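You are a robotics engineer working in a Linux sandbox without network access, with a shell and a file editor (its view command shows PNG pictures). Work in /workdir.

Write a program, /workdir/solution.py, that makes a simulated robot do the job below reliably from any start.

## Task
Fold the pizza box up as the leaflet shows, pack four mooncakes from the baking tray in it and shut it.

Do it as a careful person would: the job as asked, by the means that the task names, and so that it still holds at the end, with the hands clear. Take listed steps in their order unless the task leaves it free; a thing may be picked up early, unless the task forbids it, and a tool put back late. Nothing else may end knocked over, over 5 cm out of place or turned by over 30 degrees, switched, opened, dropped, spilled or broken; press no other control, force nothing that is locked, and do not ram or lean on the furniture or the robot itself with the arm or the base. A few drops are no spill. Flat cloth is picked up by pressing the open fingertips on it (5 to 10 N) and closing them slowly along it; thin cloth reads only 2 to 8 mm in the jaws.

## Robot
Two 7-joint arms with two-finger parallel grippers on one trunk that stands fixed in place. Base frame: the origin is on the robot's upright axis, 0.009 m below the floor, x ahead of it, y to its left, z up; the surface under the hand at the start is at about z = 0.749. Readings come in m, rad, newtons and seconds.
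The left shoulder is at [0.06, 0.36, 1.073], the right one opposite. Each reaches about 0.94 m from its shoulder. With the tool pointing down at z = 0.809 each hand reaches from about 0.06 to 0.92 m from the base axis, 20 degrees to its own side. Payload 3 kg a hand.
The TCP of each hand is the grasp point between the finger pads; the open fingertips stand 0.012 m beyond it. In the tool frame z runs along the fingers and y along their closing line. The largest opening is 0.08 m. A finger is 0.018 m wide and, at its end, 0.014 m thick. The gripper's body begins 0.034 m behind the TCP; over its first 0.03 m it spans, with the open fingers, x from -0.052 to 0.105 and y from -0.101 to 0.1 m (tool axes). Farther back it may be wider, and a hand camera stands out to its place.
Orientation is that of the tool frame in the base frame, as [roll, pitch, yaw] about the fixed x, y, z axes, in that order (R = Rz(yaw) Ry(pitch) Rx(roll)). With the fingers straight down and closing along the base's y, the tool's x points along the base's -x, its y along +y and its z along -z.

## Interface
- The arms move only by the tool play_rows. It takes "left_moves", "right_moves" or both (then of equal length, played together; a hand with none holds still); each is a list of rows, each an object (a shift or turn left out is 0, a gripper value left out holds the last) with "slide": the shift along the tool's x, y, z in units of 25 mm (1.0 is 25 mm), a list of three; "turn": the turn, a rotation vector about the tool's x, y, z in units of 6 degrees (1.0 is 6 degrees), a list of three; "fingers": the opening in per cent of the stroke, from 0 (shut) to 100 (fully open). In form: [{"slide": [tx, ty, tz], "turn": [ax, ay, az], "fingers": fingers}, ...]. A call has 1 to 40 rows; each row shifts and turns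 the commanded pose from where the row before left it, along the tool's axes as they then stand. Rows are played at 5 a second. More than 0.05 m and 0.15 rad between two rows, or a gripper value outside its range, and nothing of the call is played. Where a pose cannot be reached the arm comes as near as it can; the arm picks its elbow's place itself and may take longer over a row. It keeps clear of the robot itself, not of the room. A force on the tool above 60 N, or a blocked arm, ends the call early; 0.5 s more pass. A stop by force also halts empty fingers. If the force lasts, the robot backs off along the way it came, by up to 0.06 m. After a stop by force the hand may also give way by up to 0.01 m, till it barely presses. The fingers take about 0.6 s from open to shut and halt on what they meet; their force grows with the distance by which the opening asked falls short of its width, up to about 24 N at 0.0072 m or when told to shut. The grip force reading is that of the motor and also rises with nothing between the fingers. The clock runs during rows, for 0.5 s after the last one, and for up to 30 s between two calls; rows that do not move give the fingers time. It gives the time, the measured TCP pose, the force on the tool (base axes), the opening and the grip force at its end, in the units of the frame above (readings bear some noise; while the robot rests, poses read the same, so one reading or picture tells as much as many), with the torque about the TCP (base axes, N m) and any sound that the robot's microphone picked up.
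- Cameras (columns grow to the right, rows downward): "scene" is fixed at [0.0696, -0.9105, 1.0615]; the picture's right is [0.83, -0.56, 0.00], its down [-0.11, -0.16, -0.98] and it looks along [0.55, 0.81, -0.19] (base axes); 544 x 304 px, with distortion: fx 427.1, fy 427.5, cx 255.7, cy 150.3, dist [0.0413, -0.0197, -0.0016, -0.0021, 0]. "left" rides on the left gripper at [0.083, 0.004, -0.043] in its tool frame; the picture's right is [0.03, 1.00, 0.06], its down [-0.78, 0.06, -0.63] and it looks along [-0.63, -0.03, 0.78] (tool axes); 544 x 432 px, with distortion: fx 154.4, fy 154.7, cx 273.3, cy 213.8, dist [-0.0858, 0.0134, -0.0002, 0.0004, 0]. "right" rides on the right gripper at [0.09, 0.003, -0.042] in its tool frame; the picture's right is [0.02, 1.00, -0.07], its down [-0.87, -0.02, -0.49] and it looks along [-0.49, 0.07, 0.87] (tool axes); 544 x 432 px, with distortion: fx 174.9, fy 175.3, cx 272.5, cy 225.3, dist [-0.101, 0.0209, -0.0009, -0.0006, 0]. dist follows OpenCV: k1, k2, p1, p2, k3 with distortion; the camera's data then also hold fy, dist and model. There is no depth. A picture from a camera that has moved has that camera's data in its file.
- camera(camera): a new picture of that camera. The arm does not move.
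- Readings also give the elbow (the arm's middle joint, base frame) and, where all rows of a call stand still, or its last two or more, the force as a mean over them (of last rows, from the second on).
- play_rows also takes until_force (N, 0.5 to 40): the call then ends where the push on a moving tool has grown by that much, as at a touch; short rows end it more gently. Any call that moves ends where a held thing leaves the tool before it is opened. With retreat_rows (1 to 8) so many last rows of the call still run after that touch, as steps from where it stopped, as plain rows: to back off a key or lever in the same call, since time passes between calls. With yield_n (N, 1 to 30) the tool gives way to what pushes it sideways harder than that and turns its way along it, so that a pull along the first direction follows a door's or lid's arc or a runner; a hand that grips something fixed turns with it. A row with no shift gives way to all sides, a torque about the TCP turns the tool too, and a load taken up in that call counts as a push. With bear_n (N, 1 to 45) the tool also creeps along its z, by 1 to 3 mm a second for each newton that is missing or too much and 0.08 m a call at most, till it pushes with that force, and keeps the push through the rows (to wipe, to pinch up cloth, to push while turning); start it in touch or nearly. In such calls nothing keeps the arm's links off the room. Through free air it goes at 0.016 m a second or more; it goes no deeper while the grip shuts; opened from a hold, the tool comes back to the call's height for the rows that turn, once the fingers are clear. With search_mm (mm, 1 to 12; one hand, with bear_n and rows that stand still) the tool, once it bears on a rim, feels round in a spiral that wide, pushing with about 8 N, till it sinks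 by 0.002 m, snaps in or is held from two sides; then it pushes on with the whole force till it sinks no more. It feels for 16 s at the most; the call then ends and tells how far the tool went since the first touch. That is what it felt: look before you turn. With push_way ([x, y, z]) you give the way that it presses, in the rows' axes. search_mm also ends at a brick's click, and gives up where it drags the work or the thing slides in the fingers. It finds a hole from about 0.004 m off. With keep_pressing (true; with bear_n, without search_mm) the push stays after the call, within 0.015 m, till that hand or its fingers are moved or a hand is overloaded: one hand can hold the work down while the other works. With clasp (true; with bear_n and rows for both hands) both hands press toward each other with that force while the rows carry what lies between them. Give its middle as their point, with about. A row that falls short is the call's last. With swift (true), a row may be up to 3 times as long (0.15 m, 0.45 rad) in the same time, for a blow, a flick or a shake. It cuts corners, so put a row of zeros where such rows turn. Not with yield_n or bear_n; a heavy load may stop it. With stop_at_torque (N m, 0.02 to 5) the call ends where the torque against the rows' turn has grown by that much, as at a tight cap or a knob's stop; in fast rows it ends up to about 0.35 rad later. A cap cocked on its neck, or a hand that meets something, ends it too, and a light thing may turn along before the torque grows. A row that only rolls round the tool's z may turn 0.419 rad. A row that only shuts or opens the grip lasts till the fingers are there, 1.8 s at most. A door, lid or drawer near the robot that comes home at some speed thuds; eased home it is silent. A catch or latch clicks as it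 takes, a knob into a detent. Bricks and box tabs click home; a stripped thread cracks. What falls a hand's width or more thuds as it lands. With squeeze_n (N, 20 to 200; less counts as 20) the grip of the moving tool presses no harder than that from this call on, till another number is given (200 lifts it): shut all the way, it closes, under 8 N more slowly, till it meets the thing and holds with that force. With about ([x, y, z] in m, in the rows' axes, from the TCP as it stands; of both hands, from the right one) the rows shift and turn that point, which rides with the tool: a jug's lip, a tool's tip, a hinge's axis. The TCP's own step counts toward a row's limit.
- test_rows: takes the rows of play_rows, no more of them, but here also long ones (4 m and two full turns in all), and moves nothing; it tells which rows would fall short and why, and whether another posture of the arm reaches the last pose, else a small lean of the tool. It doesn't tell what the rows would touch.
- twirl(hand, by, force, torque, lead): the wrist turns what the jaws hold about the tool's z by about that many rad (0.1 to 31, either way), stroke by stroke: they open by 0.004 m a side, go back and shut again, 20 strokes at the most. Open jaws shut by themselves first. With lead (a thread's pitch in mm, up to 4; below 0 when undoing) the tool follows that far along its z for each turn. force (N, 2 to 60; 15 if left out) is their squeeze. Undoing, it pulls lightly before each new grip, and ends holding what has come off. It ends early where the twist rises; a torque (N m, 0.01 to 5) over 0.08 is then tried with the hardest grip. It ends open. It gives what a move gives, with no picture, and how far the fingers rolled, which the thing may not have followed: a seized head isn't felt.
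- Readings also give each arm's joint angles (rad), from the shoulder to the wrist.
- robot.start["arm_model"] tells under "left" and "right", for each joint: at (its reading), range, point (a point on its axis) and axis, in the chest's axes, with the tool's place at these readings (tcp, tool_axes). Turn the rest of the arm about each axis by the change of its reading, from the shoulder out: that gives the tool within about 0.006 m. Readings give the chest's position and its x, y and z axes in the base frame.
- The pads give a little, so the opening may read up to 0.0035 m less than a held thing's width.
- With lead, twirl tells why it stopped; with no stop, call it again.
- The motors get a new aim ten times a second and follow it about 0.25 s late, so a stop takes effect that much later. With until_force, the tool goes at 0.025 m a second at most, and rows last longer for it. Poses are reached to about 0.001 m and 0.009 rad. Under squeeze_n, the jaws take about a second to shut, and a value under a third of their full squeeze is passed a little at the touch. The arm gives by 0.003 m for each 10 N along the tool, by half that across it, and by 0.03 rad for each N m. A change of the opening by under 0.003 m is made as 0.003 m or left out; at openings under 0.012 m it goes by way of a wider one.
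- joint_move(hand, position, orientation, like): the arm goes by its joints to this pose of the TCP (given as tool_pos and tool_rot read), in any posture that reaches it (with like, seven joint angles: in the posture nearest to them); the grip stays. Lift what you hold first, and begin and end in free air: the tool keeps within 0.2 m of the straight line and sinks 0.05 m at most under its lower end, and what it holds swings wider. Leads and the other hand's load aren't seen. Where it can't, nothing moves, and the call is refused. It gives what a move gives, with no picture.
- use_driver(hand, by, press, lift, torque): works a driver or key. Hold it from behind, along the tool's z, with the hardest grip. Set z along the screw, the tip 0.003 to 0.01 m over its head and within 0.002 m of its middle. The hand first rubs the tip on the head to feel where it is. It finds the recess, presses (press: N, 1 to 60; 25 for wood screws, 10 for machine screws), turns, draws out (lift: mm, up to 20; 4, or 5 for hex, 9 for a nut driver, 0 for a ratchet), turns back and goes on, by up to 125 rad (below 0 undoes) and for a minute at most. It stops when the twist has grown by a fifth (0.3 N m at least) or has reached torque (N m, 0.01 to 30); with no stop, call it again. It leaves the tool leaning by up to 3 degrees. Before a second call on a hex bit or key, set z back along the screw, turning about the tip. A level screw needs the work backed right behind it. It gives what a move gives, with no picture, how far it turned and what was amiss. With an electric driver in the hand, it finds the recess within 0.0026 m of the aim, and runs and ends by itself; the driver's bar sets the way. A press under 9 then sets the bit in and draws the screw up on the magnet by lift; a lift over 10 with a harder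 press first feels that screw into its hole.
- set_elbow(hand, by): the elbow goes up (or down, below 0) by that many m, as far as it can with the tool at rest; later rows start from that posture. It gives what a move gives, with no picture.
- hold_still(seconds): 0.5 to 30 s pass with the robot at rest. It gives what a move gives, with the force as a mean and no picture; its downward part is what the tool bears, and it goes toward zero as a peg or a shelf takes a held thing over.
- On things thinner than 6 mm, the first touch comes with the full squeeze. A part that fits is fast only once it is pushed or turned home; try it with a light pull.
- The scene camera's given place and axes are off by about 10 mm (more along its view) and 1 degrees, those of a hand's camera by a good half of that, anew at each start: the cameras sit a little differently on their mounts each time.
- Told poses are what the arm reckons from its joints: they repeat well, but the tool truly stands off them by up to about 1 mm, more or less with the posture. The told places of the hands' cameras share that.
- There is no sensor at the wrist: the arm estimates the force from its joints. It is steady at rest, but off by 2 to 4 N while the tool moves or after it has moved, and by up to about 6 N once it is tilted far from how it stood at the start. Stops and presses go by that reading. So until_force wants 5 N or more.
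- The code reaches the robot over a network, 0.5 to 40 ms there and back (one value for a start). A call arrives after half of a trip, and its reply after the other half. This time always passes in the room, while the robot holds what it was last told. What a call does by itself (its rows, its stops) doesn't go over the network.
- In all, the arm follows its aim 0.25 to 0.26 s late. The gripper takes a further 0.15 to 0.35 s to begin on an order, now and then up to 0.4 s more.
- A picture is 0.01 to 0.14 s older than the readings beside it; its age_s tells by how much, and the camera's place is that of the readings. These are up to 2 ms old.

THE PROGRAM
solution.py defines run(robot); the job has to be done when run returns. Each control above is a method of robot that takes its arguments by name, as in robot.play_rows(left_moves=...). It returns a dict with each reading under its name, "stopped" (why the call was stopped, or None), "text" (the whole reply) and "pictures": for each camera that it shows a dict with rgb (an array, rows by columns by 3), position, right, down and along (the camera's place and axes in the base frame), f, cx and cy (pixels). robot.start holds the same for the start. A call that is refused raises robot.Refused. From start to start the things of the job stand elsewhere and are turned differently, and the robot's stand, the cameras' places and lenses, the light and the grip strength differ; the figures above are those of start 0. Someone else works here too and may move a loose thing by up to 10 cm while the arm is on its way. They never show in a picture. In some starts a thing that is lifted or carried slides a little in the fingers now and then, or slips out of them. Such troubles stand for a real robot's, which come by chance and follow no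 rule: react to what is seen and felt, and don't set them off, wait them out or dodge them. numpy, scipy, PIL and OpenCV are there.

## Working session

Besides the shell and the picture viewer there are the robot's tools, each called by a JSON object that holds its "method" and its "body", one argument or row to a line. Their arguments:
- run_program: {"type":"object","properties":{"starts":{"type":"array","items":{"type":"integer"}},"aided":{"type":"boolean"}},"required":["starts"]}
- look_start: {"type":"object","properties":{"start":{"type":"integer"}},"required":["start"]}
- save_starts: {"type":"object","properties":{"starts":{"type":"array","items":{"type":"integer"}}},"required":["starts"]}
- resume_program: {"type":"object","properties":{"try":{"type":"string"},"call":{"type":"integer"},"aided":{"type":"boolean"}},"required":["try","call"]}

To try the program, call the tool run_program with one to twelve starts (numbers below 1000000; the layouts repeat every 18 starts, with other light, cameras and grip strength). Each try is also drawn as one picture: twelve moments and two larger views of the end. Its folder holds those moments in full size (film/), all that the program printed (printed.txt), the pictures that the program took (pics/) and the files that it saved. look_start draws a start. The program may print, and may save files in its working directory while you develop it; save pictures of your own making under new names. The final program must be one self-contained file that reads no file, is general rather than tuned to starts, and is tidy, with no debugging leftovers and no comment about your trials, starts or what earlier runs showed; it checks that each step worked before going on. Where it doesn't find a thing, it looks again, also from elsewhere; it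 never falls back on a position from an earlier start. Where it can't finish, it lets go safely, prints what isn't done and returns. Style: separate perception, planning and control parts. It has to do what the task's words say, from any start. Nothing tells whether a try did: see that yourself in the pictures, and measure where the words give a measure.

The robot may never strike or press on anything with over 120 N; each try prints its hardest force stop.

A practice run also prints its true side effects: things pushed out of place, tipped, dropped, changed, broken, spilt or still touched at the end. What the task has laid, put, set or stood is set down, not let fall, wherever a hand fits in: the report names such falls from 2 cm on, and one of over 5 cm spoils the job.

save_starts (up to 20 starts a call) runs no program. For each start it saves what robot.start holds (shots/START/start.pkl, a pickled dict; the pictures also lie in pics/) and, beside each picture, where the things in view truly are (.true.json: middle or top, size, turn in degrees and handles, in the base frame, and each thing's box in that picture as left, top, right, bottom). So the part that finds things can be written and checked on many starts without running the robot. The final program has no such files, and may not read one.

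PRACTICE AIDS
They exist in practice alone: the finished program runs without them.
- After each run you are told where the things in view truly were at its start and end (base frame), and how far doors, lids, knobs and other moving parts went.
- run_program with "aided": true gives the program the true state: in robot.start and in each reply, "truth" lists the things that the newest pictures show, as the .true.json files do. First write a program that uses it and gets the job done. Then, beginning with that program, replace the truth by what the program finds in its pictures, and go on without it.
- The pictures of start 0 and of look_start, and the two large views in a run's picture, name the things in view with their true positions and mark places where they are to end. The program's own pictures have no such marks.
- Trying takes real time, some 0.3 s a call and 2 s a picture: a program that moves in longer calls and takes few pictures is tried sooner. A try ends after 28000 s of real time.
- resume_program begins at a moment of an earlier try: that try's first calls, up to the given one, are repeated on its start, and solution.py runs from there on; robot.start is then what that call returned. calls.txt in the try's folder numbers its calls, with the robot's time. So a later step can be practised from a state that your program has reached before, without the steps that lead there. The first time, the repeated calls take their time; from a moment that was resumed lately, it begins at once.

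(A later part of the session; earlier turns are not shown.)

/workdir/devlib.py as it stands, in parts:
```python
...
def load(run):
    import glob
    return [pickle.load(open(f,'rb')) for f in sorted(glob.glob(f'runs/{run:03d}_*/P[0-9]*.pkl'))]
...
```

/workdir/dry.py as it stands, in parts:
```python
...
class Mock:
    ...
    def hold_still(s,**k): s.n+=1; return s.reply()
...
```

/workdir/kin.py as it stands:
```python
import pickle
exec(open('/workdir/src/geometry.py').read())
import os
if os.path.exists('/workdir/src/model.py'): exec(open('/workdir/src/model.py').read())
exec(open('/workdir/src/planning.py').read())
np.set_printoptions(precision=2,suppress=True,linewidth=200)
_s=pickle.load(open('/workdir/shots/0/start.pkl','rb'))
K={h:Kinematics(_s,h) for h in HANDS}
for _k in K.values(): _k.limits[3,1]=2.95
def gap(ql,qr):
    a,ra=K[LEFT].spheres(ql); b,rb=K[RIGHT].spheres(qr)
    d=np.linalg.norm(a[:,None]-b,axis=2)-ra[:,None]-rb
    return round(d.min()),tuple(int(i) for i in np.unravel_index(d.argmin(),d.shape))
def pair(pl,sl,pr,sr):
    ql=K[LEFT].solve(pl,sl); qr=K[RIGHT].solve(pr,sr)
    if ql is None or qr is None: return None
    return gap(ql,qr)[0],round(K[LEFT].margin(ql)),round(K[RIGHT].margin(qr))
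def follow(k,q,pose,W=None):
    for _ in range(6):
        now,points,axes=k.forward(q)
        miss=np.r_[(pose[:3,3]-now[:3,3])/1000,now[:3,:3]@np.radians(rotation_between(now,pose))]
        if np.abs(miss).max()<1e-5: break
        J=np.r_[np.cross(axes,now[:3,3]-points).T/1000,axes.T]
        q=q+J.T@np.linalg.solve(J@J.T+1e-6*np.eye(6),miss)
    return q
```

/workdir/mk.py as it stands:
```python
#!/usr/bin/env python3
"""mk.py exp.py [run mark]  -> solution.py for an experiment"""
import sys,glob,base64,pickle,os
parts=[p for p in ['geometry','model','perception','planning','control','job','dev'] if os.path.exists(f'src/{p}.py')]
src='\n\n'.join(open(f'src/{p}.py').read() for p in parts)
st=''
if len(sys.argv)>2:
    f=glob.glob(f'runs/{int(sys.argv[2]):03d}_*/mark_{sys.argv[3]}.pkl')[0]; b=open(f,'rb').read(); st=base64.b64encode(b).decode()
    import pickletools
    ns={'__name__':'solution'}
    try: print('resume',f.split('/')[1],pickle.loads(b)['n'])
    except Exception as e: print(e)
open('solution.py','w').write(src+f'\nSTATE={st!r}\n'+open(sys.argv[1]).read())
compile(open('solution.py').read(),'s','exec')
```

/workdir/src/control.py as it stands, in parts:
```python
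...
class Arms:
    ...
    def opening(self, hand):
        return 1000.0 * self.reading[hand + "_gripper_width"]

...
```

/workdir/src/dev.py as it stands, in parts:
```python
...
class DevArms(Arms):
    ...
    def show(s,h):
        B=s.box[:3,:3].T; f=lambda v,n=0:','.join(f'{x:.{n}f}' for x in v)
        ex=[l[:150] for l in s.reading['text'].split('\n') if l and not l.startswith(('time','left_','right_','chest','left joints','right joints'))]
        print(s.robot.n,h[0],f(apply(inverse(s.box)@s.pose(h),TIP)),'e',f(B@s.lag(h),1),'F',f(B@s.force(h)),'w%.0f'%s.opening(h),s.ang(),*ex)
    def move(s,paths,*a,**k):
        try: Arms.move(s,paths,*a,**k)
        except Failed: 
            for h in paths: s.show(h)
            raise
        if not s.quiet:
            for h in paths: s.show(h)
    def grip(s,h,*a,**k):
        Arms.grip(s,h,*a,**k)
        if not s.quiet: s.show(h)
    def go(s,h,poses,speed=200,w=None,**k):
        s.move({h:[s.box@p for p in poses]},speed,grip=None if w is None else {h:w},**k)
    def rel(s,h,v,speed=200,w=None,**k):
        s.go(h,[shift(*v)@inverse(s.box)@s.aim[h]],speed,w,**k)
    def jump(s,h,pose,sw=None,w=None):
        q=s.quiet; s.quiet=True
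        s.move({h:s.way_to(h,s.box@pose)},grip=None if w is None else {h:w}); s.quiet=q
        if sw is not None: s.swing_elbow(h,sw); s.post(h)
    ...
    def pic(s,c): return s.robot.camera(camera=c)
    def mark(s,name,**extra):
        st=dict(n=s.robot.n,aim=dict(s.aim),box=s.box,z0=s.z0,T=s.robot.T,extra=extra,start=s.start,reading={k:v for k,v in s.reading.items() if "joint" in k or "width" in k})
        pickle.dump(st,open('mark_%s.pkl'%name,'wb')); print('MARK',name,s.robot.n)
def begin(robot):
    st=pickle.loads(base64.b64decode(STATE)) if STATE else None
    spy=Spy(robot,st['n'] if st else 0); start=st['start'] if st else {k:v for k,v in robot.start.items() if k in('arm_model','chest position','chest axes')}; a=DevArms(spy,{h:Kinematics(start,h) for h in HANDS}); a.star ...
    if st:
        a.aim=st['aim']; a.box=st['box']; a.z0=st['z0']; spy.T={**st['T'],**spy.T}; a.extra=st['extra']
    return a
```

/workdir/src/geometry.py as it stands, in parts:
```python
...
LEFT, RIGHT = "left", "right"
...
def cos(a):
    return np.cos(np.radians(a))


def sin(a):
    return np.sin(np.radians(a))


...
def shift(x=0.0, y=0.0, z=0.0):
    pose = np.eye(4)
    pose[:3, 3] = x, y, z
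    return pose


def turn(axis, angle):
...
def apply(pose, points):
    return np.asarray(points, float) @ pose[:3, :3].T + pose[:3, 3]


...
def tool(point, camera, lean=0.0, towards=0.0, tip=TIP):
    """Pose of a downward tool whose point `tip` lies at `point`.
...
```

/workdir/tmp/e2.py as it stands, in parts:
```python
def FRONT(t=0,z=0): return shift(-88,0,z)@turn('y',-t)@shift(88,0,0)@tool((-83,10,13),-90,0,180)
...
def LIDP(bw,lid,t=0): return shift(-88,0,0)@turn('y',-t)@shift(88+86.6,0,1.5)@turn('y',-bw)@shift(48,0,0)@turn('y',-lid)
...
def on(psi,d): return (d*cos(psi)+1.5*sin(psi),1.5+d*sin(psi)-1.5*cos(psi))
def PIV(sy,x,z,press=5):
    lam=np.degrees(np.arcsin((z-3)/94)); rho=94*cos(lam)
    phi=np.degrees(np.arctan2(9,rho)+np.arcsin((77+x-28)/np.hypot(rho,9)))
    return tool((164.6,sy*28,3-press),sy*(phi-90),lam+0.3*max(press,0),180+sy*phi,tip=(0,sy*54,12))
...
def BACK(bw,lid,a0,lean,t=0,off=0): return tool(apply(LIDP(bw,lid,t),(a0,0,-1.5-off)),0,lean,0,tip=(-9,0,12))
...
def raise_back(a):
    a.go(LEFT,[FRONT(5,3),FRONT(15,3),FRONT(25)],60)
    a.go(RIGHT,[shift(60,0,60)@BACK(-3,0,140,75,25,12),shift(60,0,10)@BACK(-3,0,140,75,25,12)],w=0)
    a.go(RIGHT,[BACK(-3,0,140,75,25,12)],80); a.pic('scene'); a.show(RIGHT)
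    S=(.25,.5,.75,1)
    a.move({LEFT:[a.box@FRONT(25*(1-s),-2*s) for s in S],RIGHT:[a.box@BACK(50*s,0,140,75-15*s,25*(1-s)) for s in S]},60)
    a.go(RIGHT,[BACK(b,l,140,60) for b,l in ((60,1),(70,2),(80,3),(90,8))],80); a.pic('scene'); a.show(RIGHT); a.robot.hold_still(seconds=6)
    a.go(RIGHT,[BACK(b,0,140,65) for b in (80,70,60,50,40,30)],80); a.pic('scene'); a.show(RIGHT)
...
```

```bash
cd /workdir && cat >> tmp/steps2.py <<'E'
def BACK2(bw,lid,a0,lean,cam=0,off=0):
    L=LIDP(bw,lid); p=tool(apply(L,(a0,0,-1.5-off)),cam,lean,0); n=L[:3,2]
    return shift(*(-n*(9*abs(n@p[:3,0])+14*abs(n@p[:3,1]))))@p
def SPAN(th,dx=0,zr=40):
    e=90-th; lam=e+np.degrees(np.arcsin((1.5+(49.5-zr)*cos(e)-1.5*sin(e))/80))
    return tool((88.1+dx,0,zr),-90,lam,0,tip=(0,-40,12))
def STOP(x,z,lean=65): return tool((x,0,z),0,lean,180,tip=(9,0,12))
def cakes(a):
    for sx,sy in ((1,1),(1,-1),(-1,1),(-1,-1)):
        a.move({LEFT:[tool((540,170,749+120),150)]},grip={LEFT:58}); a.pic('left')
        C=[np.array(k['centre'][:2])*1000 for k in a.robot.cakes if k['centre'][1]>0] or [np.array([500,200.])]
        C.sort(key=lambda p:p[1]); c=C[0]
        az=max(range(60,181,10),key=lambda az:min([80]+[np.linalg.norm(c+s*38*np.array([-sin(az),cos(az)])-o) for o in C[1:] for s in (1,-1)]))
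        P=lambda z:tool((*c,749.1+z),az)
        a.move({LEFT:[P(50)]}); a.pic('left'); c0=c
        c=min([np.array(k['centre'][:2])*1000 for k in a.robot.cakes] or [c],key=lambda p:np.linalg.norm(p-c))
        a.move({LEFT:[P(35)]}); a.move({LEFT:[P(13)]},60)
        w0=a.opening(LEFT); a.grip(LEFT,w0-round(w0-42.6)+.35)
        a.move({LEFT:[P(70)]},100)
        Q=lambda z:tool((30*sx,30*sy,z),180+45*sx*sy)
        a.go(LEFT,[Q(70)]); a.go(LEFT,[Q(12)],60); a.grip(LEFT,53); a.go(LEFT,[Q(80)],100)
def pivot(a,sy,top=152,hold=8):
    a.jump(RIGHT,PIV(sy,36,17,-110),w=80)
    a.go(RIGHT,[PIV(sy,36,17,-5)],100); a.go(RIGHT,[PIV(sy,36,17)],30); a.robot.hold_still(seconds=2); a.pic('right'); a.show(RIGHT)
    a.move({RIGHT:[a.box@PIV(sy,*p) for p in [(29,20),(18,27),(5,31),on(105,31),on(120,31),on(135,32),on(top,33)]]},40,20); a.pic('right'); a.show(RIGHT)
    if hold: a.robot.hold_still(seconds=hold)
    a.move({RIGHT:[a.box@PIV(sy,*p) for p in [on(135,32),on(120,31),(5,31),(18,27)]]},60,30); a.pic('right'); a.show(RIGHT)
    a.go(RIGHT,[PIV(sy,18,27,-60)],100)
E
cat > tmp/x.py <<'E'
def run(robot):
    a=begin(robot); a.quiet=True; a.hide+=['LBE','RBE']
    def look(h=RIGHT): a.pic('scene'); a.show(h)
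    a.go(LEFT,[FRONT(0,0)],80); a.grip(LEFT,0); a.go(LEFT,[FRONT(0,-2)],20)
    a.jump(RIGHT,tool((230,0,200),0),w=0); a.go(RIGHT,[LIDP(b,0)@tool((125,0,1.5),0,b/2,0) for b in (45,30,20,10,0)],100); a.robot.hold_still(seconds=5); a.rel(RIGHT,(0,0,80)); look()
    pivot(a,1); pivot(a,-1); a.mark('over')
    a.jump(RIGHT,shift(60,0,60)@BACK(-3,0,140,75,25,12)); raise_back(a); a.rel(RIGHT,(80,0,40)); a.mark('raised')
    a.grip(LEFT,30); a.rel(LEFT,(0,0,110)); cakes(a); look(); a.mark('packed')
    a.jump(LEFT,STOP(-110,110),w=70); a.go(LEFT,[STOP(-100,46)]); a.go(LEFT,[STOP(-88,46)],30); a.pic('left'); a.mark('stop')
    a.go(RIGHT,[BACK2(28,0,200,70),BACK2(28,0,140,70)])
    a.go(RIGHT,[BACK2(*s) for s in ((50,0,140,60),(70,1,120,60),(88,4,95,55),(90,15,85,55))],80); look()
    a.go(RIGHT,[BACK2(*s) for s in ((90,30,85,52,-20),(90,45,85,45,-55),(90,50,85,40,-90))],80); look(); a.grip(RIGHT,80)
    a.go(RIGHT,[SPAN(52,6,48),SPAN(55,3),SPAN(62),SPAN(70)],60); look(); a.pic('left'); a.mark('span')
    a.go(LEFT,[STOP(-118,46),STOP(-115,85,55),STOP(-100,98,55)],60); look(LEFT)
    for f in (60,80,100,112):
        p=apply(LIDP(90,70)@shift(163.9)@turn('y',-f),(26,0,-1.5)); a.go(LEFT,[STOP(p[0],p[2],55)],30); look(LEFT)
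    a.mark('bent')
    a.move({LEFT:[a.box@STOP(-72,70,55)],RIGHT:[a.box@SPAN(79.5)]},20); look()
    a.go(LEFT,[STOP(-100,75,55)],30); look(LEFT); a.mark('tucked')
    a.go(RIGHT,[SPAN(85),SPAN(93)],30); look(); a.robot.hold_still(seconds=8); a.mark('pressed')
    a.rel(RIGHT,(8,0,0),20); look(); a.rel(RIGHT,(0,0,60),30); look()
E
cat tmp/steps2.py tmp/x.py > tmp/e2.py; ./mk.py tmp/e2.py 35 folded && python3 dry.py
```

```text
resume 035_start0 190
dry ok 317288 r gap (382, (24, 21)) margin (40, 'r2') low -2 trunk 589 err 0 sw [12, 44]
```

```bash
cd /workdir && sed -i 's/BACK2(28,0,200,70),BACK2(28,0,140,70)/BACK2(31,0,210,63),BACK2(31,0,145,63)/' tmp/x.py; cat tmp/steps2.py tmp/x.py > tmp/e2.py; ./mk.py tmp/e2.py 35 folded && python3 dry.py
```

```text
resume 035_start0 190
dry ok 317
```

{"method": "resume_program", "body": {
  "try": "035_start0",
  "call": 190,
  "aided": true
}}

```text
start 0: the program crashed; ended at 430 s after 104 calls; force stops 1, the hardest at 79 N; side effects: cake box front is still touched; cake box lid is still touched; picture: runs/053_start0/film.png
truly, at the start (base frame, m): pizza box middle [0.562, -0.139, 0.75], turned -159.0 degrees; mooncake middle [0.57, 0.201, 0.764], turned 138.0 degrees; pizza box inside top [0.562, -0.141, 0.752], turned -159.0 degrees; mooncake middle [0.432, 0.214, 0.764], turned 69.0 degrees; mooncake middle [0.504, 0.127, 0.764], turned -104.0 degrees; mooncake middle [0.471, 0.26, 0.764], turned -56.0 degrees; pizza box left back ear middle [0.699, -0.205, 0.75], turned to 0.0 degrees (shut 90.0, open 0.0); pizza box back wall middle [0.601, -0.243, 0.75], turned to -0.0 degrees (shut 90.0, open 0.0); pizza box left side middle [0.661, -0.102, 0.75], turned to 0.0 degrees (shut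 90.0, open 0.0); box leaflet middle [0.809, -0.042, 0.882], turned -80.0 degrees; pizza box left lid wing middle [0.729, -0.311, 0.75], turned to 0.0 degrees (shut 90.0, open 0.0); pizza box lid middle [0.638, -0.342, 0.75], turned to 0.0 degrees (shut 90.0, open 0.0); pizza box right back ear middle [0.502, -0.279, 0.75], turned to 0.0 degrees (shut 90.0, open 0.0); pizza box right side middle [0.463, -0.176, 0.75], turned to 0.0 degrees (shut 90.0, open 0.0); pizza box left front ear middle [0.621, 0.003, 0.75], turned to -0.0 degrees (shut 90.0, open 0.0); pizza box front wall middle [0.523, -0.035, 0.75], turned to -0.0 degrees (shut 90.0, open 0.0)
truly, at the end (base frame, m): pizza box middle [0.523, -0.206, 0.752], turned -175.0 degrees; mooncake middle [0.557, -0.23, 0.766], turned -34.0 degrees; pizza box inside top [0.523, -0.208, 0.754], turned -175.0 degrees; mooncake middle [0.498, -0.234, 0.766], turned 108.0 degrees; mooncake middle [0.551, -0.17, 0.764], turned 59.0 degrees; mooncake middle [0.491, -0.175, 0.764], turned 24.0 degrees; pizza box wall top middle [0.516, -0.123, 0.799], turned to 80.8 degrees (shut 90.0, open 0.0); pizza box front wall middle [0.515, -0.12, 0.775], turned to 90.5 degrees (shut 90.0, open 0.0); pizza box inner wall middle [0.516, -0.127, 0.776], turned to 98.2 degrees (shut 90.0, open 0.0); pizza box lid middle [0.526, -0.235, 0.862], turned to 41.1 degrees (shut 90.0, open 0.0); pizza box back wall middle [0.531, -0.291, 0.778], turned to 90.9 degrees (shut 90.0, open 0.0); pizza box right back ear middle [0.476, -0.289, 0.778], turned to 99.8 degrees (shut 90.0, open 0.0); pizza box left back ear middle [0.586, -0.279, 0.779], turned to 99.4 degrees (shut 90.0, open 0.0); pizza box right lid wing middle [0.445, -0.227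, 0.851], turned to 81.6 degrees (shut 90.0, open 0.0); pizza box left lid wing middle [0.603, -0.212, 0.851], turned to 83.6 degrees (shut 90.0, open 0.0); pizza box right side middle [0.442, -0.213, 0.776], turned to 90.4 degrees (shut 90.0, open 0.0)
truly, parts that move: pizza box left back ear turns from 90 (shut) to 0 (open) degrees: 0 at the start, 0 to 106.8 on the way, 99.4 at the end; pizza box back wall turns from 90 (shut) to 0 (open) degrees: -0 at the start, -0 to 91.2 on the way, 90.9 at the end; pizza box left side turns from 90 (shut) to 0 (open) degrees: 0 at the start, 0 to 88.7 on the way, 88.7 at the end; pizza box left lid wing turns from 90 (shut) to 0 (open) degrees: 0 at the start, 0 to 141.5 on the way, 83.6 at the end; pizza box lid turns from 90 (shut) to 0 (open) degrees: 0 at the start, -3.3 to 41.3 on the way, 41.1 at the end; pizza box right back ear turns from 90 (shut) to 0 (open) degrees: 0 at the start, 0 to 107.3 on the way, 99.8 at the end; pizza box right side turns from 90 (shut) to 0 (open) degrees: 0 at the start, 0 to 91.6 on the way, 90.4 at the end; pizza box left front ear turns from 90 (shut) to 0 (open) degrees: -0 at the start, -0 to -0 on the way, -0 at the end
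198 r 260,-1,84 e 0.6,-0.7,0.8 F 0,-1,-2 w0 #1,-0,1 y0 t0 BW~-3 LID-3 LW51 RW50 FL52
203 r 182,78,11 e 0.4,-0.4,4.0 F -1,-1,6 w80 #1,-0,1 y0 t0 LW51 RW~50 FL~52
205 r 214,46,13 e -0.8,0.9,4.8 F -2,2,6 w80 #1,-1,1 y-1 t0 LW141 RW~50 FL52
208 r 196,69,17 e -0.4,-0.1,4.1 F 1,-0,4 w79 #1,-1,1 y-1 t0 LW84 RW~50 FL~52
214 r 183,-79,11 e 0.9,-1.1,3.7 F -1,-3,7 w79 #1,-0,1 y0 t0 LW~84 RW50 FL~52
216 r 214,-45,13 e -0.5,-0.0,4.3 F -3,-3,8 w80 #1,-0,1 y0 t0 LW84 RW148 FL52
219 r 197,-69,17 e 0.8,0.3,3.8 F -2,0,4 w80 #1,-0,1 y0 t0 LW~84 RW88 FL~52
MARK over 220
225 r 252,0,127 e 1.1,0.5,2.1 F -0,-1,-3 w0 #-8,-1,39 y0 t25 LW84 RW88 FL52
228 r 74,-1,183 e 1.2,-0.9,2.2 F -0,-2,-3 w0 #1,-0,2 y0 t0 LID8 LW84 RW88 FL52
231 r 255,0,88 e 0.6,0.1,1.8 F -1,-3,-2 w0 #1,-0,1 y0 t0 LW84 RW88 FL52
MARK raised 232
283 r 335,0,128 e 1.2,0.2,2.1 F -2,-0,-3 w0 #0,-0,1 y0 t0 BW40 LW~84 RW88 FL52
MARK packed 283
MARK stop 287
290 r 70,-1,135 e 1.3,-0.5,1.7 F 2,-2,-2 w0 #1,-0,1 y0 t0 BW90 LID14 LW84 RW88 FL52
292 r 29,0,112 e 6.1,0.0,6.2 F 11,-7,13 w0 #-4,8,1 y0 t0 BW91 LID41 LW84 RW87 FL52
294 r 63,4,84 e 0.0,0.0,0.0 F 4,-1,3 w79 #-5,8,3 y0 t1 BW91 LID41 LW84 RW82 FL~52 stops so far: 1, the hardest at 79 N stopped in row 8 (right hand): the force on the tool passed its limit at 79 N (the readings are from after the stop); the commanded pose is now the me
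Traceback (most recent call last):
  File "solution.py", line 462, in run
    a.go(RIGHT,[SPAN(52,6,48),SPAN(55,3),SPAN(62),SPAN(70)],60); look(); a.pic('left'); a.mark('span')
    ~~~~^^^^^^^^^^^^^^^^^^^^^^^^^^^^^^^^^^^^^^^^^^^^^^^^^^^^^^^
  File "solution.py", line 328, in go
    s.move({h:[s.box@p for p in poses]},speed,grip=None if w is None else {h:w},**k)
    ~~~~~~^^^^^^^^^^^^^^^^^^^^^^^^^^^^^^^^^^^^^^^^^^^^^^^^^^^^^^^^^^^^^^^^^^^^^^^^^^
  File "solution.py", line 318, in move
    try: Arms.move(s,paths,*a,**k)
         ~~~~~~~~~^^^^^^^^^^^^^^^^
  File "solution.py", line 245, in move
    raise Failed("a move ended early: %s" % (self.reading["stopped"] or "out of reach"))
<run_path>.Failed: a move ended early: stopped in row 8 (right hand): the force on the tool passed its limit at 79 N (the readings are from after the stop); the commanded pose is now the measured one
```

```bash
cd /workdir && python3 - <<'E'
s=open('tmp/x.py').read()
s=s.replace("pivot(a,1); pivot(a,-1)","pivot(a,1,166); pivot(a,-1,162)")
s=s.replace("((50,0,140,60),(70,1,120,60),(88,4,95,55),(90,15,85,55))],80)","((50,0,145,63),(55,0,148,66,-45),(60,0,150,70,-90),(75,1,150,70,-90),(88,4,145,70,-90),(90,15,130,65,-90))],80)")
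s=s.replace("((90,30,85,52,-20),(90,45,85,45,-55),(90,50,85,40,-90))","((90,30,90,55,-90),(90,40,70,48,-90),(90,50,55,42,-90))")
open('tmp/x.py','w').write(s)
E
cat tmp/steps2.py tmp/x.py > tmp/e2.py; ./mk.py tmp/e2.py 35 folded && python3 dry.py
```

```text
resume 035_start0 190
dry ok 317
```

{"method": "resume_program", "body": {
  "try": "035_start0",
  "call": 190,
  "aided": true
}}

```text
start 0: the program ran to its end; ended at 454 s after 127 calls; force stops 0; side effects: none; picture: runs/054_start0/film.png
truly, at the start (base frame, m): pizza box middle [0.562, -0.139, 0.75], turned -159.0 degrees; mooncake middle [0.57, 0.201, 0.764], turned 138.0 degrees; pizza box inside top [0.562, -0.141, 0.752], turned -159.0 degrees; mooncake middle [0.432, 0.214, 0.764], turned 69.0 degrees; mooncake middle [0.504, 0.127, 0.764], turned -104.0 degrees; mooncake middle [0.471, 0.26, 0.764], turned -56.0 degrees; pizza box left back ear middle [0.699, -0.205, 0.75], turned to 0.0 degrees (shut 90.0, open 0.0); pizza box back wall middle [0.601, -0.243, 0.75], turned to -0.0 degrees (shut 90.0, open 0.0); pizza box left side middle [0.661, -0.102, 0.75], turned to 0.0 degrees (shut 90.0, open 0.0); box leaflet middle [0.809, -0.042, 0.882], turned -80.0 degrees; pizza box left lid wing middle [0.729, -0.311, 0.75], turned to 0.0 degrees (shut 90.0, open 0.0); pizza box lid middle [0.638, -0.342, 0.75], turned to 0.0 degrees (shut 90.0, open 0.0); pizza box right back ear middle [0.502, -0.279, 0.75], turned to 0.0 degrees (shut 90.0, open 0.0); pizza box right side middle [0.463, -0.176, 0.75], turned to 0.0 degrees (shut 90.0, open 0.0); pizza box left front ear middle [0.621, 0.003, 0.75], turned to -0.0 degrees (shut 90.0, open 0.0); pizza box front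 wall middle [0.523, -0.035, 0.75], turned to -0.0 degrees (shut 90.0, open 0.0)
truly, at the end (base frame, m): pizza box middle [0.514, -0.211, 0.75], turned -175.0 degrees; pizza box wall top middle [0.507, -0.128, 0.799], turned to 80.6 degrees (shut 90.0, open 0.0); pizza box front wall middle [0.507, -0.125, 0.775], turned to 89.5 degrees (shut 90.0, open 0.0); pizza box inner wall middle [0.508, -0.132, 0.776], turned to 98.4 degrees (shut 90.0, open 0.0); pizza box lid flap middle [0.508, -0.137, 0.774], turned to 85.4 degrees (shut 90.0, open 0.0); pizza box lid middle [0.515, -0.218, 0.796], turned to 94.3 degrees (shut 90.0, open 0.0); pizza box back wall middle [0.522, -0.299, 0.775], turned to 87.5 degrees (shut 90.0, open 0.0); pizza box right lid wing middle [0.439, -0.222, 0.777], turned to 94.0 degrees (shut 90.0, open 0.0); pizza box right side middle [0.434, -0.218, 0.775], turned to 91.5 degrees (shut 90.0, open 0.0); pizza box left side middle [0.596, -0.204, 0.775], turned to 89.5 degrees (shut 90.0, open 0.0); box leaflet middle [0.809, -0.042, 0.882], turned -80.0 degrees; baking tray middle [0.503, 0.195, 0.755], turned 46.0 degrees
truly, parts that move: pizza box left back ear turns from 90 (shut) to 0 (open) degrees: 0 at the start, 0 to 90 on the way, 90 at the end; pizza box back wall turns from 90 (shut) to 0 (open) degrees: -0 at the start, -0 to 90.5 on the way, 87.5 at the end; pizza box left side turns from 90 (shut) to 0 (open) degrees: 0 at the start, 0 to 89.5 on the way, 89.5 at the end; pizza box left lid wing turns from 90 (shut) to 0 (open) degrees: 0 at the start, 0 to 154.9 on the way, 91.8 at the end; pizza box lid turns from 90 (shut) to 0 (open) degrees: 0 at the start, -3.2 to 94.3 on the way, 94.3 at the end; pizza box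 right back ear turns from 90 (shut) to 0 (open) degrees: 0 at the start, 0 to 90 on the way, 89.5 at the end; pizza box right side turns from 90 (shut) to 0 (open) degrees: 0 at the start, 0 to 91.6 on the way, 91.5 at the end; pizza box left front ear turns from 90 (shut) to 0 (open) degrees: -0 at the start, -0 to -0 on the way, -0 at the end
198 r 260,-1,84 e 0.5,-1.0,1.3 F 0,-1,-2 w0 #1,-0,1 y0 t0 BW~-3 LID-3 LW51 RW50 FL52
203 r 182,78,11 e -0.1,-0.1,3.8 F 0,-2,6 w80 #1,-0,1 y0 t0 LW51 RW~50 FL~52
205 r 215,45,9 e -1.1,1.6,5.0 F -4,1,7 w80 #1,-2,1 y-1 t0 LW155 RW~50 FL52
208 r 196,70,17 e -0.3,0.4,4.1 F 0,-1,4 w79 #1,-2,1 y-1 t0 LW92 RW~50 FL~52
214 r 183,-79,11 e 1.3,-0.7,3.7 F 2,-4,8 w79 #1,-0,1 y0 t0 LW~92 RW50 FL~52
216 r 215,-44,10 e -0.4,-0.3,4.3 F -4,-1,6 w80 #1,-0,1 y0 t0 LW92 RW159 FL52
219 r 196,-69,17 e 0.5,0.5,3.7 F -2,-0,4 w80 #1,-0,1 y0 t0 LW~92 RW94 FL~52
MARK over 220
225 r 252,0,127 e 0.8,0.1,2.4 F -2,-1,-2 w0 #-7,-1,38 y0 t24 LW92 RW94 FL52
228 r 74,-1,183 e 1.1,-0.6,1.9 F 0,-1,-2 w0 #1,-0,2 y0 t0 LID8 LW92 RW94 FL52
231 r 254,-0,88 e 0.1,0.0,1.8 F -1,-2,-3 w0 #0,-0,1 y0 t0 LW92 RW94 FL52
MARK raised 232
283 r 335,1,128 e 1.4,0.6,2.3 F -1,-0,-2 w0 #-0,-1,1 y0 t0 BW40 LW~92 RW94 FL52
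MARK packed 283
MARK stop 287
290 r 58,-1,178 e 1.7,-1.0,2.1 F -1,-2,-2 w0 #1,-1,1 y0 t0 BW90 LID14 LW92 RW94 FL52
292 r 48,-1,88 e 2.0,-1.0,1.7 F -1,-0,1 w0 #1,-1,1 y0 t0 BW90 LID47 LW92 RW94 FL~52
295 r 54,-1,60 e 1.5,-0.7,1.6 F 2,-0,1 w79 #0,-0,1 y0 t0 BW90 LID68 LW92 RW94 FL52
MARK span 296
298 l -106,0,93 e -0.7,0.2,2.0 F 1,0,1 w70 #0,-0,1 y0 t0 BW90 LID68 LW~92 RW94 FL52
300 l -94,0,84 e -0.9,0.3,1.8 F 0,1,1 w70 #0,-0,1 y0 t0 BW90 LID67 LW~92 RW94 FL67
302 l -87,0,78 e -0.3,0.2,1.9 F 0,1,2 w70 #0,-0,1 y0 t0 BW90 LID68 LW~92 RW94 FL80
304 l -80,-0,74 e -1.3,-0.1,1.6 F -0,-1,3 w70 #0,-0,1 y0 t0 BW88 LID70 LW~92 RW94 FL93
306 l -75,1,74 e -2.0,0.5,2.1 F -2,1,3 w70 #0,-0,1 y0 t0 BW88 LID70 LW~92 RW94 FL101
MARK bent 306
308 r 52,-1,54 e 2.2,-0.8,2.1 F 3,-2,-2 w80 #-0,-1,1 y0 t0 BW87 LID81 LW~92 RW94 FL92
310 l -107,0,69 e -1.4,0.0,1.5 F 3,-0,1 w70 #-1,-1,1 y0 t0 BW87 LID81 LW~92 RW94 FL92
MARK tucked 310
312 r 49,-1,46 e 1.1,-0.8,2.7 F 0,-1,1 w80 #-1,-1,1 y0 t0 BW88 LID93 LW~92 RW94 FL87
MARK pressed 313
315 r 57,-0,45 e 1.1,-0.2,1.9 F -1,-1,1 w80 #-1,-1,1 y0 t0 BW88 LID94 LW~92 RW94 FL85
317 r 57,-1,105 e 1.0,-0.8,1.8 F -0,-1,-2 w80 #-1,-1,1 y0 t0 BW88 LID94 LW~92 RW94 FL85
```

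View /workdir/runs/054_start0/film.png

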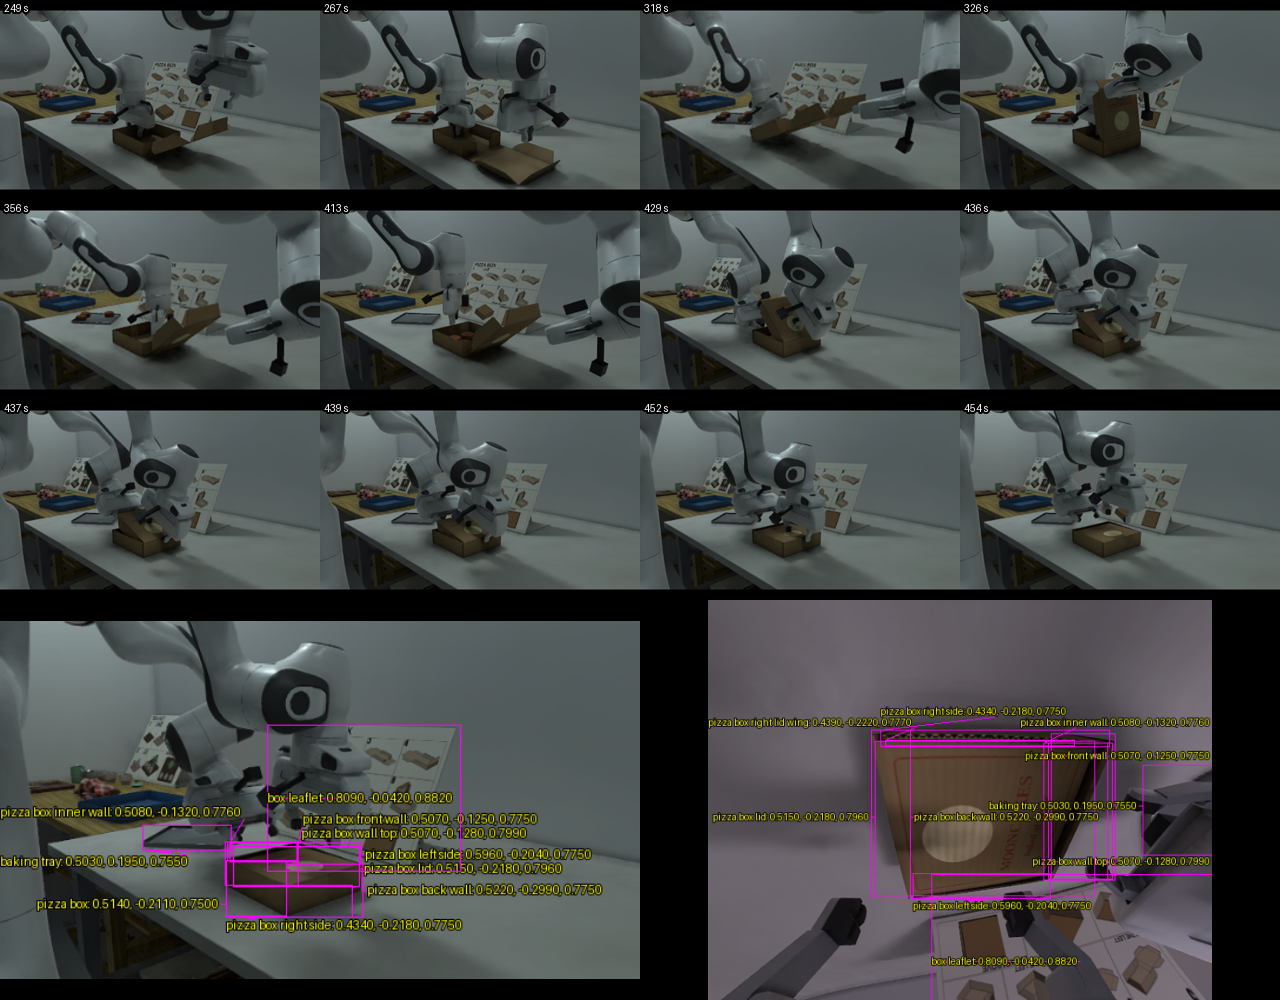

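```bash
cd /workdir && cp tmp/x.py tmp/x054.py; for r in 020 022 023 025 031 032 033; do echo "=== $r"; head -3 runs/${r}_start0/printed.txt | cut -c1-60 | head -1; python3 - <<E
s=open('runs/${r}_start0/solution.py').read()
s=s[s.index('\nSTATE='):]; s=s[s.index('\n',5):]
st=open('tmp/steps.py').read()
print('\n'.join(l for l in s.split('\n') if l and l not in st.split('\n')))
E
done
```

```text
=== 020
5 l -165,94,0 e -0.4,0.2,-0.1 F -1,1,2 w0 #0,0,1 y0 t0 
def run(robot):
    a=begin(robot); a.pic('scene'); B=a.frame(); a.quiet=True
    # two-handed push from the far side into a work pose
    PL=lambda z,o=0:tool((-165,77+9+o,z),-90); PR=lambda z,o=0:tool((230,118+9+o,z),-90)
    a.move({LEFT:[B@PL(120,8)]},grip={LEFT:0})
    a.move({RIGHT:[B@PR(120,8)]},grip={RIGHT:0})
    a.move({LEFT:[B@PL(20,8)],RIGHT:[B@PR(20,8)]})
    a.quiet=False
    a.move({LEFT:[B@PL(0.5,8)],RIGHT:[B@PR(0.5,8)]},40)
    G=flat_pose(480,-150,a.z0,-85)
    a.move({LEFT:[blend(B,G,t)@PL(0.5) for t in np.linspace(0,1,5)],RIGHT:[blend(B,G,t)@PR(0.5) for t in np.linspace(0,1,5)]},50)
    a.move({LEFT:[G@PL(0.5,5),G@PL(120,5)],RIGHT:[G@PR(0.5,5),G@PR(120,5)]},100)
    a.box=G; a.show(LEFT); a.frame()
    a.mark('pushed')
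    print(a.reading['left_joint angles'],a.reading['right_joint angles'])
    tilt(a)
def tilt(a):
    a.quiet=True
    H=lambda z:tool((0,104,z),90)
    a.jump(RIGHT,H(120),50)
    a.go(RIGHT,[H(20)],w=80); a.quiet=False
    a.go(RIGHT,[H(-6)],40)
    # left: closed fingers, outer corner on the near edge
    def P(th,r,dz=0.4,lean=0):
        return tool((0,81.6-r*cos(th)+(dz-1.5)*sin(th),1.5+r*sin(th)+(dz-1.5)*cos(th)),180,lean,-90,tip=(0,14,12))
    a.go(LEFT,[shift(z=100)@P(0,220),shift(z=20)@P(0,220)],w=0)
    a.go(LEFT,[P(0,220),P(0,208)],30)
    for t0,t1 in((0,5),(5,15),(15,30),(30,45)):
        a.go(LEFT,[P(t,208,lean=t*0.7) for t in np.arange(t0+1.25,t1+.1,1.25)],60)
    a.pic('left'); a.pic('scene')
    a.go(LEFT,[P(t,208,lean=t*0.7) for t in np.arange(42.5,15,-2.5)],60)
    a.go(LEFT,[P(17,225,lean=12)],60)
    a.mark('tilted')
    print(a.reading['left_joint angles'],a.reading['right_joint angles'])
=== 022
8 r posture [-1.1, 0.77, 1.16, 2.08, -0.92, 0.94, 0.49] sw 4
def run(robot):
    a=begin(robot)
    a.swing_elbow(RIGHT,40); a.post(RIGHT)
    a.quiet=True
    H=lambda z:tool((10,108,z),90,8,90,tip=(8,0,12))
    def P(th,r,dz=0.4):
        return tool((-10,81.6-r*cos(th)+(dz-1.5)*sin(th),1.5+r*sin(th)+(dz-1.5)*cos(th)),180,min(2*th,35),-140,tip=(0,14,12))
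    a.jump(LEFT,shift(z=100)@P(0,220),w=0)
    a.go(LEFT,[shift(z=20)@P(0,220)])
    a.jump(RIGHT,shift(x=150)@H(100))
    a.go(RIGHT,[H(20)],w=80); a.quiet=False
    a.go(RIGHT,[H(-7)],40); a.post(RIGHT); a.post(LEFT)
    a.go(LEFT,[P(0,220),P(0,208)],30)
    for t0,t1 in((0,5),(5,15),(15,30),(30,45)):
        a.go(LEFT,[P(t,208) for t in np.arange(t0+1.25,t1+.1,1.25)],60)
    a.pic('left'); a.pic('scene')
    a.go(LEFT,[P(t,208) for t in np.arange(42.5,15,-2.5)],60)
    a.go(LEFT,[P(17,225)],60)
    a.mark('tilted')
=== 023
26 l -10,-141,0 e 0.5,-3.7,0.3 F -2,-7,2 w0 #-1,1,1 y0 t0 
def run(robot):
    a=begin(robot)
    a.quiet=True
    def P(th,r,dz=0.0):
        return tool((-10,81.6-r*cos(th)+(dz-1.5)*sin(th),1.5+r*sin(th)+(dz-1.5)*cos(th)),180,min(1.2*th,50),-90,tip=(0,14,12))
    a.go(LEFT,[shift(z=20)@P(0,220)])
    a.rel(RIGHT,(0,0,-3),40)
    a.quiet=False
    a.go(LEFT,[P(0,220),P(0,205)],30)
    for t0,t1 in((0,5),(5,10),(10,15),(15,25),(25,35),(35,45)):
        a.go(LEFT,[P(t,205) for t in np.arange(t0+1.25,t1+.1,1.25)],60)
    a.pic('left'); a.pic('scene')
    a.go(LEFT,[P(t,205) for t in np.arange(42.5,15,-2.5)],60)
    a.go(LEFT,[P(17,225)],60)
    a.mark('tilted')
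=== 025
38 l -50,-114,28 e -0.1,1.2,0.7 F 2,-2,0 w60 #-1,2,12 y0 t8 
def run(robot):
    a=begin(robot)
    X=-50
    F=lambda y,z:tool((X,y,z),180,35,-90,tip=(0,-30,12))
    arc=lambda t,r:(81.6-r*cos(t),1.5+r*sin(t))
    def G(t,ab):
        y,z=arc(t,163.2); return tool((X,y-28*cos(ab),z+28*sin(ab)),180,90-ab,-90,tip=(0,0,0))@turn('y',-10)
    a.go(LEFT,[F(-150,60),F(-140,10)],100,w=60)
    a.go(LEFT,[F(-121,10)],40)
    a.go(LEFT,[F(*arc(6,200)),F(*arc(15,196))],60)
    a.go(LEFT,[G(20,55)],60)
    a.grip(LEFT,0)
    a.go(LEFT,[G(t,65-t/2) for t in (15,10,5,0)],60)
    a.rel(RIGHT,(0,0,70),100)
    a.jump(RIGHT,S(140,70),40,w=60)
    a.go(RIGHT,[S(140,5)],100)
    a.pic('right')
    a.mark('rs')
    a.go(RIGHT,[S(81.6+48*cos(t)+1.5*sin(t),max(5,48*sin(t)-9)) for t in (15,25,35,45)],40)
    a.go(RIGHT,[S(95,25)],40)
    a.pic('scene')
=== 031
61 l -19,-59,21 e 1.2,-4.7,11.0 F -10,-19,26 w0 #2,4,1 y-1 t
def run(robot):
    a=begin(robot); a.quiet=True
    sides(a); a.mark('sides'); ears(a); a.mark('ears'); wall(a); a.mark('up')
    # outer corner of the leading finger
    D=lambda x,z,lean:tool((x,10,z),-90,lean,180,tip=(0,-36,12))
    T=lambda b,lean,d=44:D(-86.6+d*sin(b)-1.5*cos(b),49.5+d*cos(b)+1.5*sin(b),lean)
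    a.go(LEFT,[D(-185,100,35),D(-170,65,35)],100)
    a.go(LEFT,[D(-86.6-92*cos(t),1.5+92*sin(t),35) for t in (45,60,75,90)],60); a.quiet=False
    for b,l in [(20,30),(45,20),(65,8),(78,0)]: a.go(LEFT,[T(b,l,44+b/15)],30)
    C=lambda x,z:tool((x,10,z),-90,0,180)
    for p in [(-69,56),(-69,53),(-69,50),(-69,45),(-69,38)]: a.go(LEFT,[C(*p)],20)
    a.pic('left'); a.pic('right'); a.mark('level')
=== 032
100 l -70,11,36 e 1.6,1.0,3.9 F 1,-0,5 w44 #2,-1,1 y1 t0 LS9
def run(robot):
    a=begin(robot); a.pic('left')
    C=lambda x,z:tool((x,10,z),-90,0,180)
    a.go(LEFT,[C(-72,32)],20)
    a.go(LEFT,[C(-75,30)],20,w=28)
    a.go(LEFT,[C(-76,20)],20)
    a.go(LEFT,[C(-78,10)],20)
    a.go(LEFT,[C(-82,10)],20)
    a.pic('left'); a.pic('right')
    a.grip(LEFT,0)
    a.pic('left'); a.pic('right'); a.mark('click')
    a.grip(LEFT,40)
    a.grip(RIGHT,30)
    a.pic('left'); a.pic('right'); a.mark('free')
=== 033
111 l -80,11,14 e 0.4,0.7,1.4 F 0,1,2 w16 #-1,-0,2 y0 t0 LS9
def run(robot):
    a=begin(robot); a.pic('left')
    C=lambda x,z,l=0:tool((x,10,z),-90,l,180)
    a.go(LEFT,[C(-81,13)],20)
    for l in (3,6,9,12,6,0,-4,0):
        a.go(LEFT,[C(-82,13+abs(l)*0.15,l)],20)
    a.pic('left'); a.pic('right'); a.mark('click')
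    a.grip(LEFT,40)
    a.pic('left'); a.pic('right'); a.mark('free')
```

```bash
cd /workdir && cat runs/023_start0/printed.txt runs/025_start0/printed.txt runs/031_start0/printed.txt runs/032_start0/printed.txt runs/033_start0/printed.txt | cut -c1-135 | grep -v MARK; cat > tmp/q.py <<'E'
import json,numpy as np,glob
for s in range(18):
    T={}
    for f in glob.glob(f'shots/{s}/pics/*.true.json'):
        j=json.load(open(f)); j=j if isinstance(j,list) else j.get('things',j)
        for t in j: T[t['name']]=t
    o=[]
    for n,d in(('pizza box',90),('baking tray',0),('box leaflet',0)):
        t=T.get(n); o.append(None if not t else (round(t['centre'][0]*1000),round(t['centre'][1]*1000),round((t['yaw']+d+180)%360-180)))
    print(s,o,[ (n,t['centre'],t['size'],t['yaw']) for n,t in T.items() if t['size'][0]>0.5 or t['size'][1]>0.5][:1] if s<2 else '')
E
./q tmp/q.py
```

```text
26 l -10,-141,0 e 0.5,-3.7,0.3 F -2,-7,2 w0 #-1,1,1 y0 t0 
28 l -9,-140,17 e 0.6,-3.1,0.7 F 1,-5,0 w0 #-1,2,8 y0 t5 LS5
29 l -10,-137,32 e 0.3,-2.8,-0.2 F -0,-6,-0 w0 #-1,3,14 y0 t9 LS9 RS2 BW3
30 l -10,-133,49 e 0.3,-2.9,0.4 F -1,-7,-1 w0 #-0,4,21 y0 t14 LS14 RS4 FW2 BW4
31 l -10,-120,80 e 0.0,-3.0,0.5 F -0,-7,0 w0 #-0,8,34 y0 t23 LS23 RS5 FW2 BW7
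32 l -10,-98,109 e 0.1,-0.8,0.8 F 2,-4,-2 w0 #-0,15,47 y0 t34 LS33 RS5 FW2 BW10
33 l -10,-75,135 e 0.2,-1.4,0.5 F 4,-5,-3 w0 #-1,24,57 y0 t43 LS42 RS6 FW2 BW14
36 l -9,-128,58 e 0.8,-1.0,1.3 F 0,-2,2 w0 #-0,6,26 y0 t18 LS18 RS2 FW3 BW4 LID2 LW3
37 l -10,-147,62 e -0.2,0.5,1.2 F -0,1,0 w0 #-1,2,12 y0 t8 LS8 FW2 LW2
38 l -50,-114,28 e -0.1,1.2,0.7 F 2,-2,0 w60 #-1,2,12 y0 t8 LS8 FW2 LW2
39 l -50,-96,28 e 0.1,0.9,0.7 F 2,-1,0 w60 #-1,2,12 y0 t8 LS8 FW2 LW2
40 l -50,-83,70 e -0.2,0.4,0.8 F 1,-4,-1 w60 #-0,6,27 y0 t18 LS18 FW2 BW5 LID2 LW2
41 l -48,-80,71 e 0.2,0.5,0.7 F 2,-2,-0 w60 #-0,6,28 y0 t19 LS19 FW3 BW5 LID2 LW2
43 l -48,-79,71 e 0.2,1.9,0.3 F 3,2,1 w3 #-0,7,30 y0 t21 LS20 RS33 FW3 BW5 LID3 LW2
44 l -48,-88,18 e 0.4,0.8,1.3 F -0,0,3 w3 #-1,2,3 y0 t1 RS62
46 r 11,100,61 e 0.8,-0.6,0.0 F -0,-0,-1 w80 #-1,1,2 y0 t1 LS10 RS63
48 r posture [-0.75, 0.83, 1.06, 2.11, -1.02, 0.86, -0.71] sw 40 lag [-0.2  0.3 -0.1]
49 r 50,110,5 e -0.1,0.1,-0.1 F 0,-0,0 w60 #-1,1,2 y0 t1 LS10 RS63
51 r 51,89,26 e 1.1,2.0,1.0 F 4,5,-2 w61 #0,-2,2 y0 t0 LS34 RS66
52 r 51,68,27 e 1.2,2.4,2.2 F 3,5,5 w62 #1,-4,1 y-1 t0 LS64 RS66
61 l -19,-59,21 e 1.2,-4.7,11.0 F -10,-19,26 w0 #2,4,1 y-1 t0 LS91 RS142 RFE-7 RBE-7
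63 l -20,-123,36 e -0.1,1.0,0.8 F -0,2,0 w0 #0,1,1 y0 t0 LS90 RS86 RFE-17 RBE-17
65 l -87,-47,29 e 0.1,1.0,1.2 F -3,0,1 w0 #1,1,1 y0 t0 LS90 RS91 RFE105 RBE-17
72 l -125,78,80 e 0.0,0.0,0.7 F 0,0,-0 w0 #1,-0,1 y0 t0 LS89 RS86 LFE50 RFE51 RBE-17
77 l -147,35,63 e 0.4,0.5,0.7 F 0,-1,-1 w51 #2,1,29 y0 t14 LS54 RS84 LFE50 RFE51 FW10 WT5 IW4 RBE~-17
78 l -146,35,63 e 1.2,0.2,0.7 F 4,1,1 w3 #1,2,27 y0 t15 LS53 RS78 LFE50 RFE51 FW14 WT17 IW23 RBE~-17 BW3
79 l -134,40,51 e 0.0,0.2,1.1 F -0,-0,1 w3 #1,-2,4 y0 t1 LS67 RS71 LFE59 RFE62 FW36 WT11 IW14 RBE~-17
80 l -83,41,71 e 0.1,0.6,1.3 F -3,-1,-0 w3 #2,-1,3 y0 t1 LS67 RS71 LFE88 RFE89 FW87 WT5 IW7 RBE~-17
85 l -154,40,93 e 0.4,-0.1,0.6 F 1,-1,0 w44 #0,-0,1 y0 t0 LS90 RS73 LFE86 RFE69 FW41 WT5 IW8 RBE~-17
88 l -104,10,76 e -0.3,0.3,1.3 F -3,-1,-1 w43 #1,-1,2 y0 t0 LS90 RS71 LFE90 RFE91 FW89 WT9 IW12 RBE~-17
89 l -89,10,73 e -1.2,0.2,1.3 F -5,-0,0 w43 #1,-1,2 y1 t0 LS89 RS73 LFE90 RFE97 FW91 WT22 IW22 RBE~-17
90 l -80,11,68 e -0.5,0.6,1.9 F -6,-0,2 w43 #2,-1,1 y1 t0 LS89 RS77 LFE90 RFE101 FW91 WT40 IW23 RBE~-17
91 l -75,11,64 e -0.4,1.1,2.5 F -5,2,5 w43 #2,-1,1 y1 t0 LS89 RS81 LFE90 RFE102 FW91 WT53 IW23 RBE-14
92 l -69,11,59 e -0.3,1.1,3.1 F -4,0,3 w43 #2,-1,1 y1 t0 LS89 RS84 LFE90 RFE100 FW91 WT60 IW24 RBE-14
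93 l -69,11,55 e 0.5,1.2,2.4 F -3,1,4 w43 #2,-1,1 y1 t0 LS89 RS84 LFE90 RFE100 FW91 WT64 IW24 RBE-14
94 l -68,11,54 e 0.6,1.4,3.5 F -2,-1,4 w43 #2,-1,1 y1 t0 LS89 RS85 LFE90 RFE99 FW91 WT67 IW24 RBE-14
95 l -68,11,48 e 0.5,1.1,3.4 F -1,0,5 w44 #2,-1,1 y1 t0 LS89 RS87 LFE90 RFE96 FW90 WT74 IW23 RBE-14
96 l -68,11,42 e 0.8,1.2,3.7 F -1,0,5 w44 #2,-1,1 y1 t0 LS89 RS89 LFE90 RFE94 FW90 WT86 IW22 RBE-14
100 l -70,11,36 e 1.6,1.0,3.9 F 1,-0,5 w44 #2,-1,1 y1 t0 LS90 RS90 LFE90 RFE93 FW90 WT94 IW23 RBE-14
101 l -73,11,34 e 1.8,0.8,4.1 F 1,-1,6 w30 #1,-1,1 y0 t0 LS90 RS90 LFE90 RFE90 FW88 WT97 IW31 RBE-14
102 l -74,11,25 e 2.4,1.3,5.2 F 0,-0,8 w28 #1,-1,1 y0 t0 LS90 RS90 LFE90 RFE90 FW88 WT98 IW46 RBE-14
103 l -76,11,14 e 2.2,0.8,3.6 F 3,0,5 w28 #1,-1,1 y0 t0 LS90 RS90 LFE90 RFE90 FW89 WT97 IW60 RBE-14
104 l -79,11,13 e 2.6,1.4,3.1 F 6,2,2 w29 #-0,1,1 y0 t0 LS90 RS90 LFE90 RFE90 FW89 WT97 IW62 RBE-14
107 l -80,11,14 e 2.1,1.1,3.5 F 1,1,4 w19 #-2,-0,2 y0 t0 LS90 RS90 LFE90 RFE90 FW90 WT82 IW82 RBE-14
110 l -82,11,11 e 0.1,0.9,1.4 F 2,1,2 w40 #-1,-0,1 y0 t0 LS90 RS90 LFE90 RFE90 FW88 WT84 IW72 RBE-14
111 r 51,81,17 e -2.2,-0.6,2.6 F 0,-1,-1 w30 #-4,-0,1 y0 t0 LS89 RS90 LFE89 RFE90 FW88 WT84 IW69 RBE-14
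111 l -80,11,14 e 0.4,0.7,1.4 F 0,1,2 w16 #-1,-0,2 y0 t0 LS90 RS90 LFE90 RFE90 FW90 WT75 IW94 RBE~-14
112 l -82,10,14 e 0.6,0.4,0.4 F 2,-1,-0 w10 #1,-1,1 y0 t0 LS90 RS90 LFE90 RFE90 FW90 WT71 IW109 RBE~-14
113 l -81,10,14 e 0.7,0.4,0.2 F 3,1,-1 w10 #0,-0,1 y0 t0 LS90 RS90 LFE90 RFE90 FW90 WT71 IW109 RBE~-14
114 l -81,10,14 e 1.0,0.5,0.1 F 3,1,-1 w11 #0,-0,1 y0 t0 LS89 RS90 LFE90 RFE90 FW90 WT70 IW110 RBE~-14
115 l -81,11,15 e 1.2,0.5,-0.0 F 4,-0,-1 w12 #0,-0,1 y0 t0 LS89 RS90 LFE90 RFE90 FW90 WT70 IW110 RBE~-14
116 l -82,11,14 e 0.3,0.7,0.3 F 2,0,-1 w10 #0,-0,1 y0 t0 LS90 RS90 LFE90 RFE90 FW90 WT79 IW102 RBE~-14
117 l -82,11,14 e -0.2,1.1,0.7 F -3,-1,0 w10 #1,0,1 y0 t0 LS90 RS90 LFE90 RFE90 FW90 WT81 IW100 RBE~-14 heard: click, click
118 l -82,11,15 e -0.4,0.6,1.4 F -5,-1,0 w10 #1,0,2 y0 t0 LS90 RS90 LFE90 RFE90 FW90 WT81 IW99 RBE~-14
119 l -82,11,14 e 0.4,0.6,0.7 F 0,-0,-0 w10 #1,-1,1 y0 t0 LS90 RS90 LFE90 RFE90 FW90 WT81 IW100 RBE~-14
122 l -82,11,14 e 0.3,0.6,0.8 F -0,-0,0 w40 #1,0,1 y0 t0 LS90 RS90 LFE90 RFE90 FW90 WT81 IW98 RBE~-14Traceback (most recent call last):
  File "/workdir/tmp/q.py", line 10, in <module>
    print(s,o,[ (n,t['centre'],t['size'],t['yaw']) for n,t in T.items() if t['size'][0]>0.5 or t['size'][1]>0.5][:1] if s<2 else '')
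                                                                           ~^^^^^^^^
KeyError: 'size'
```

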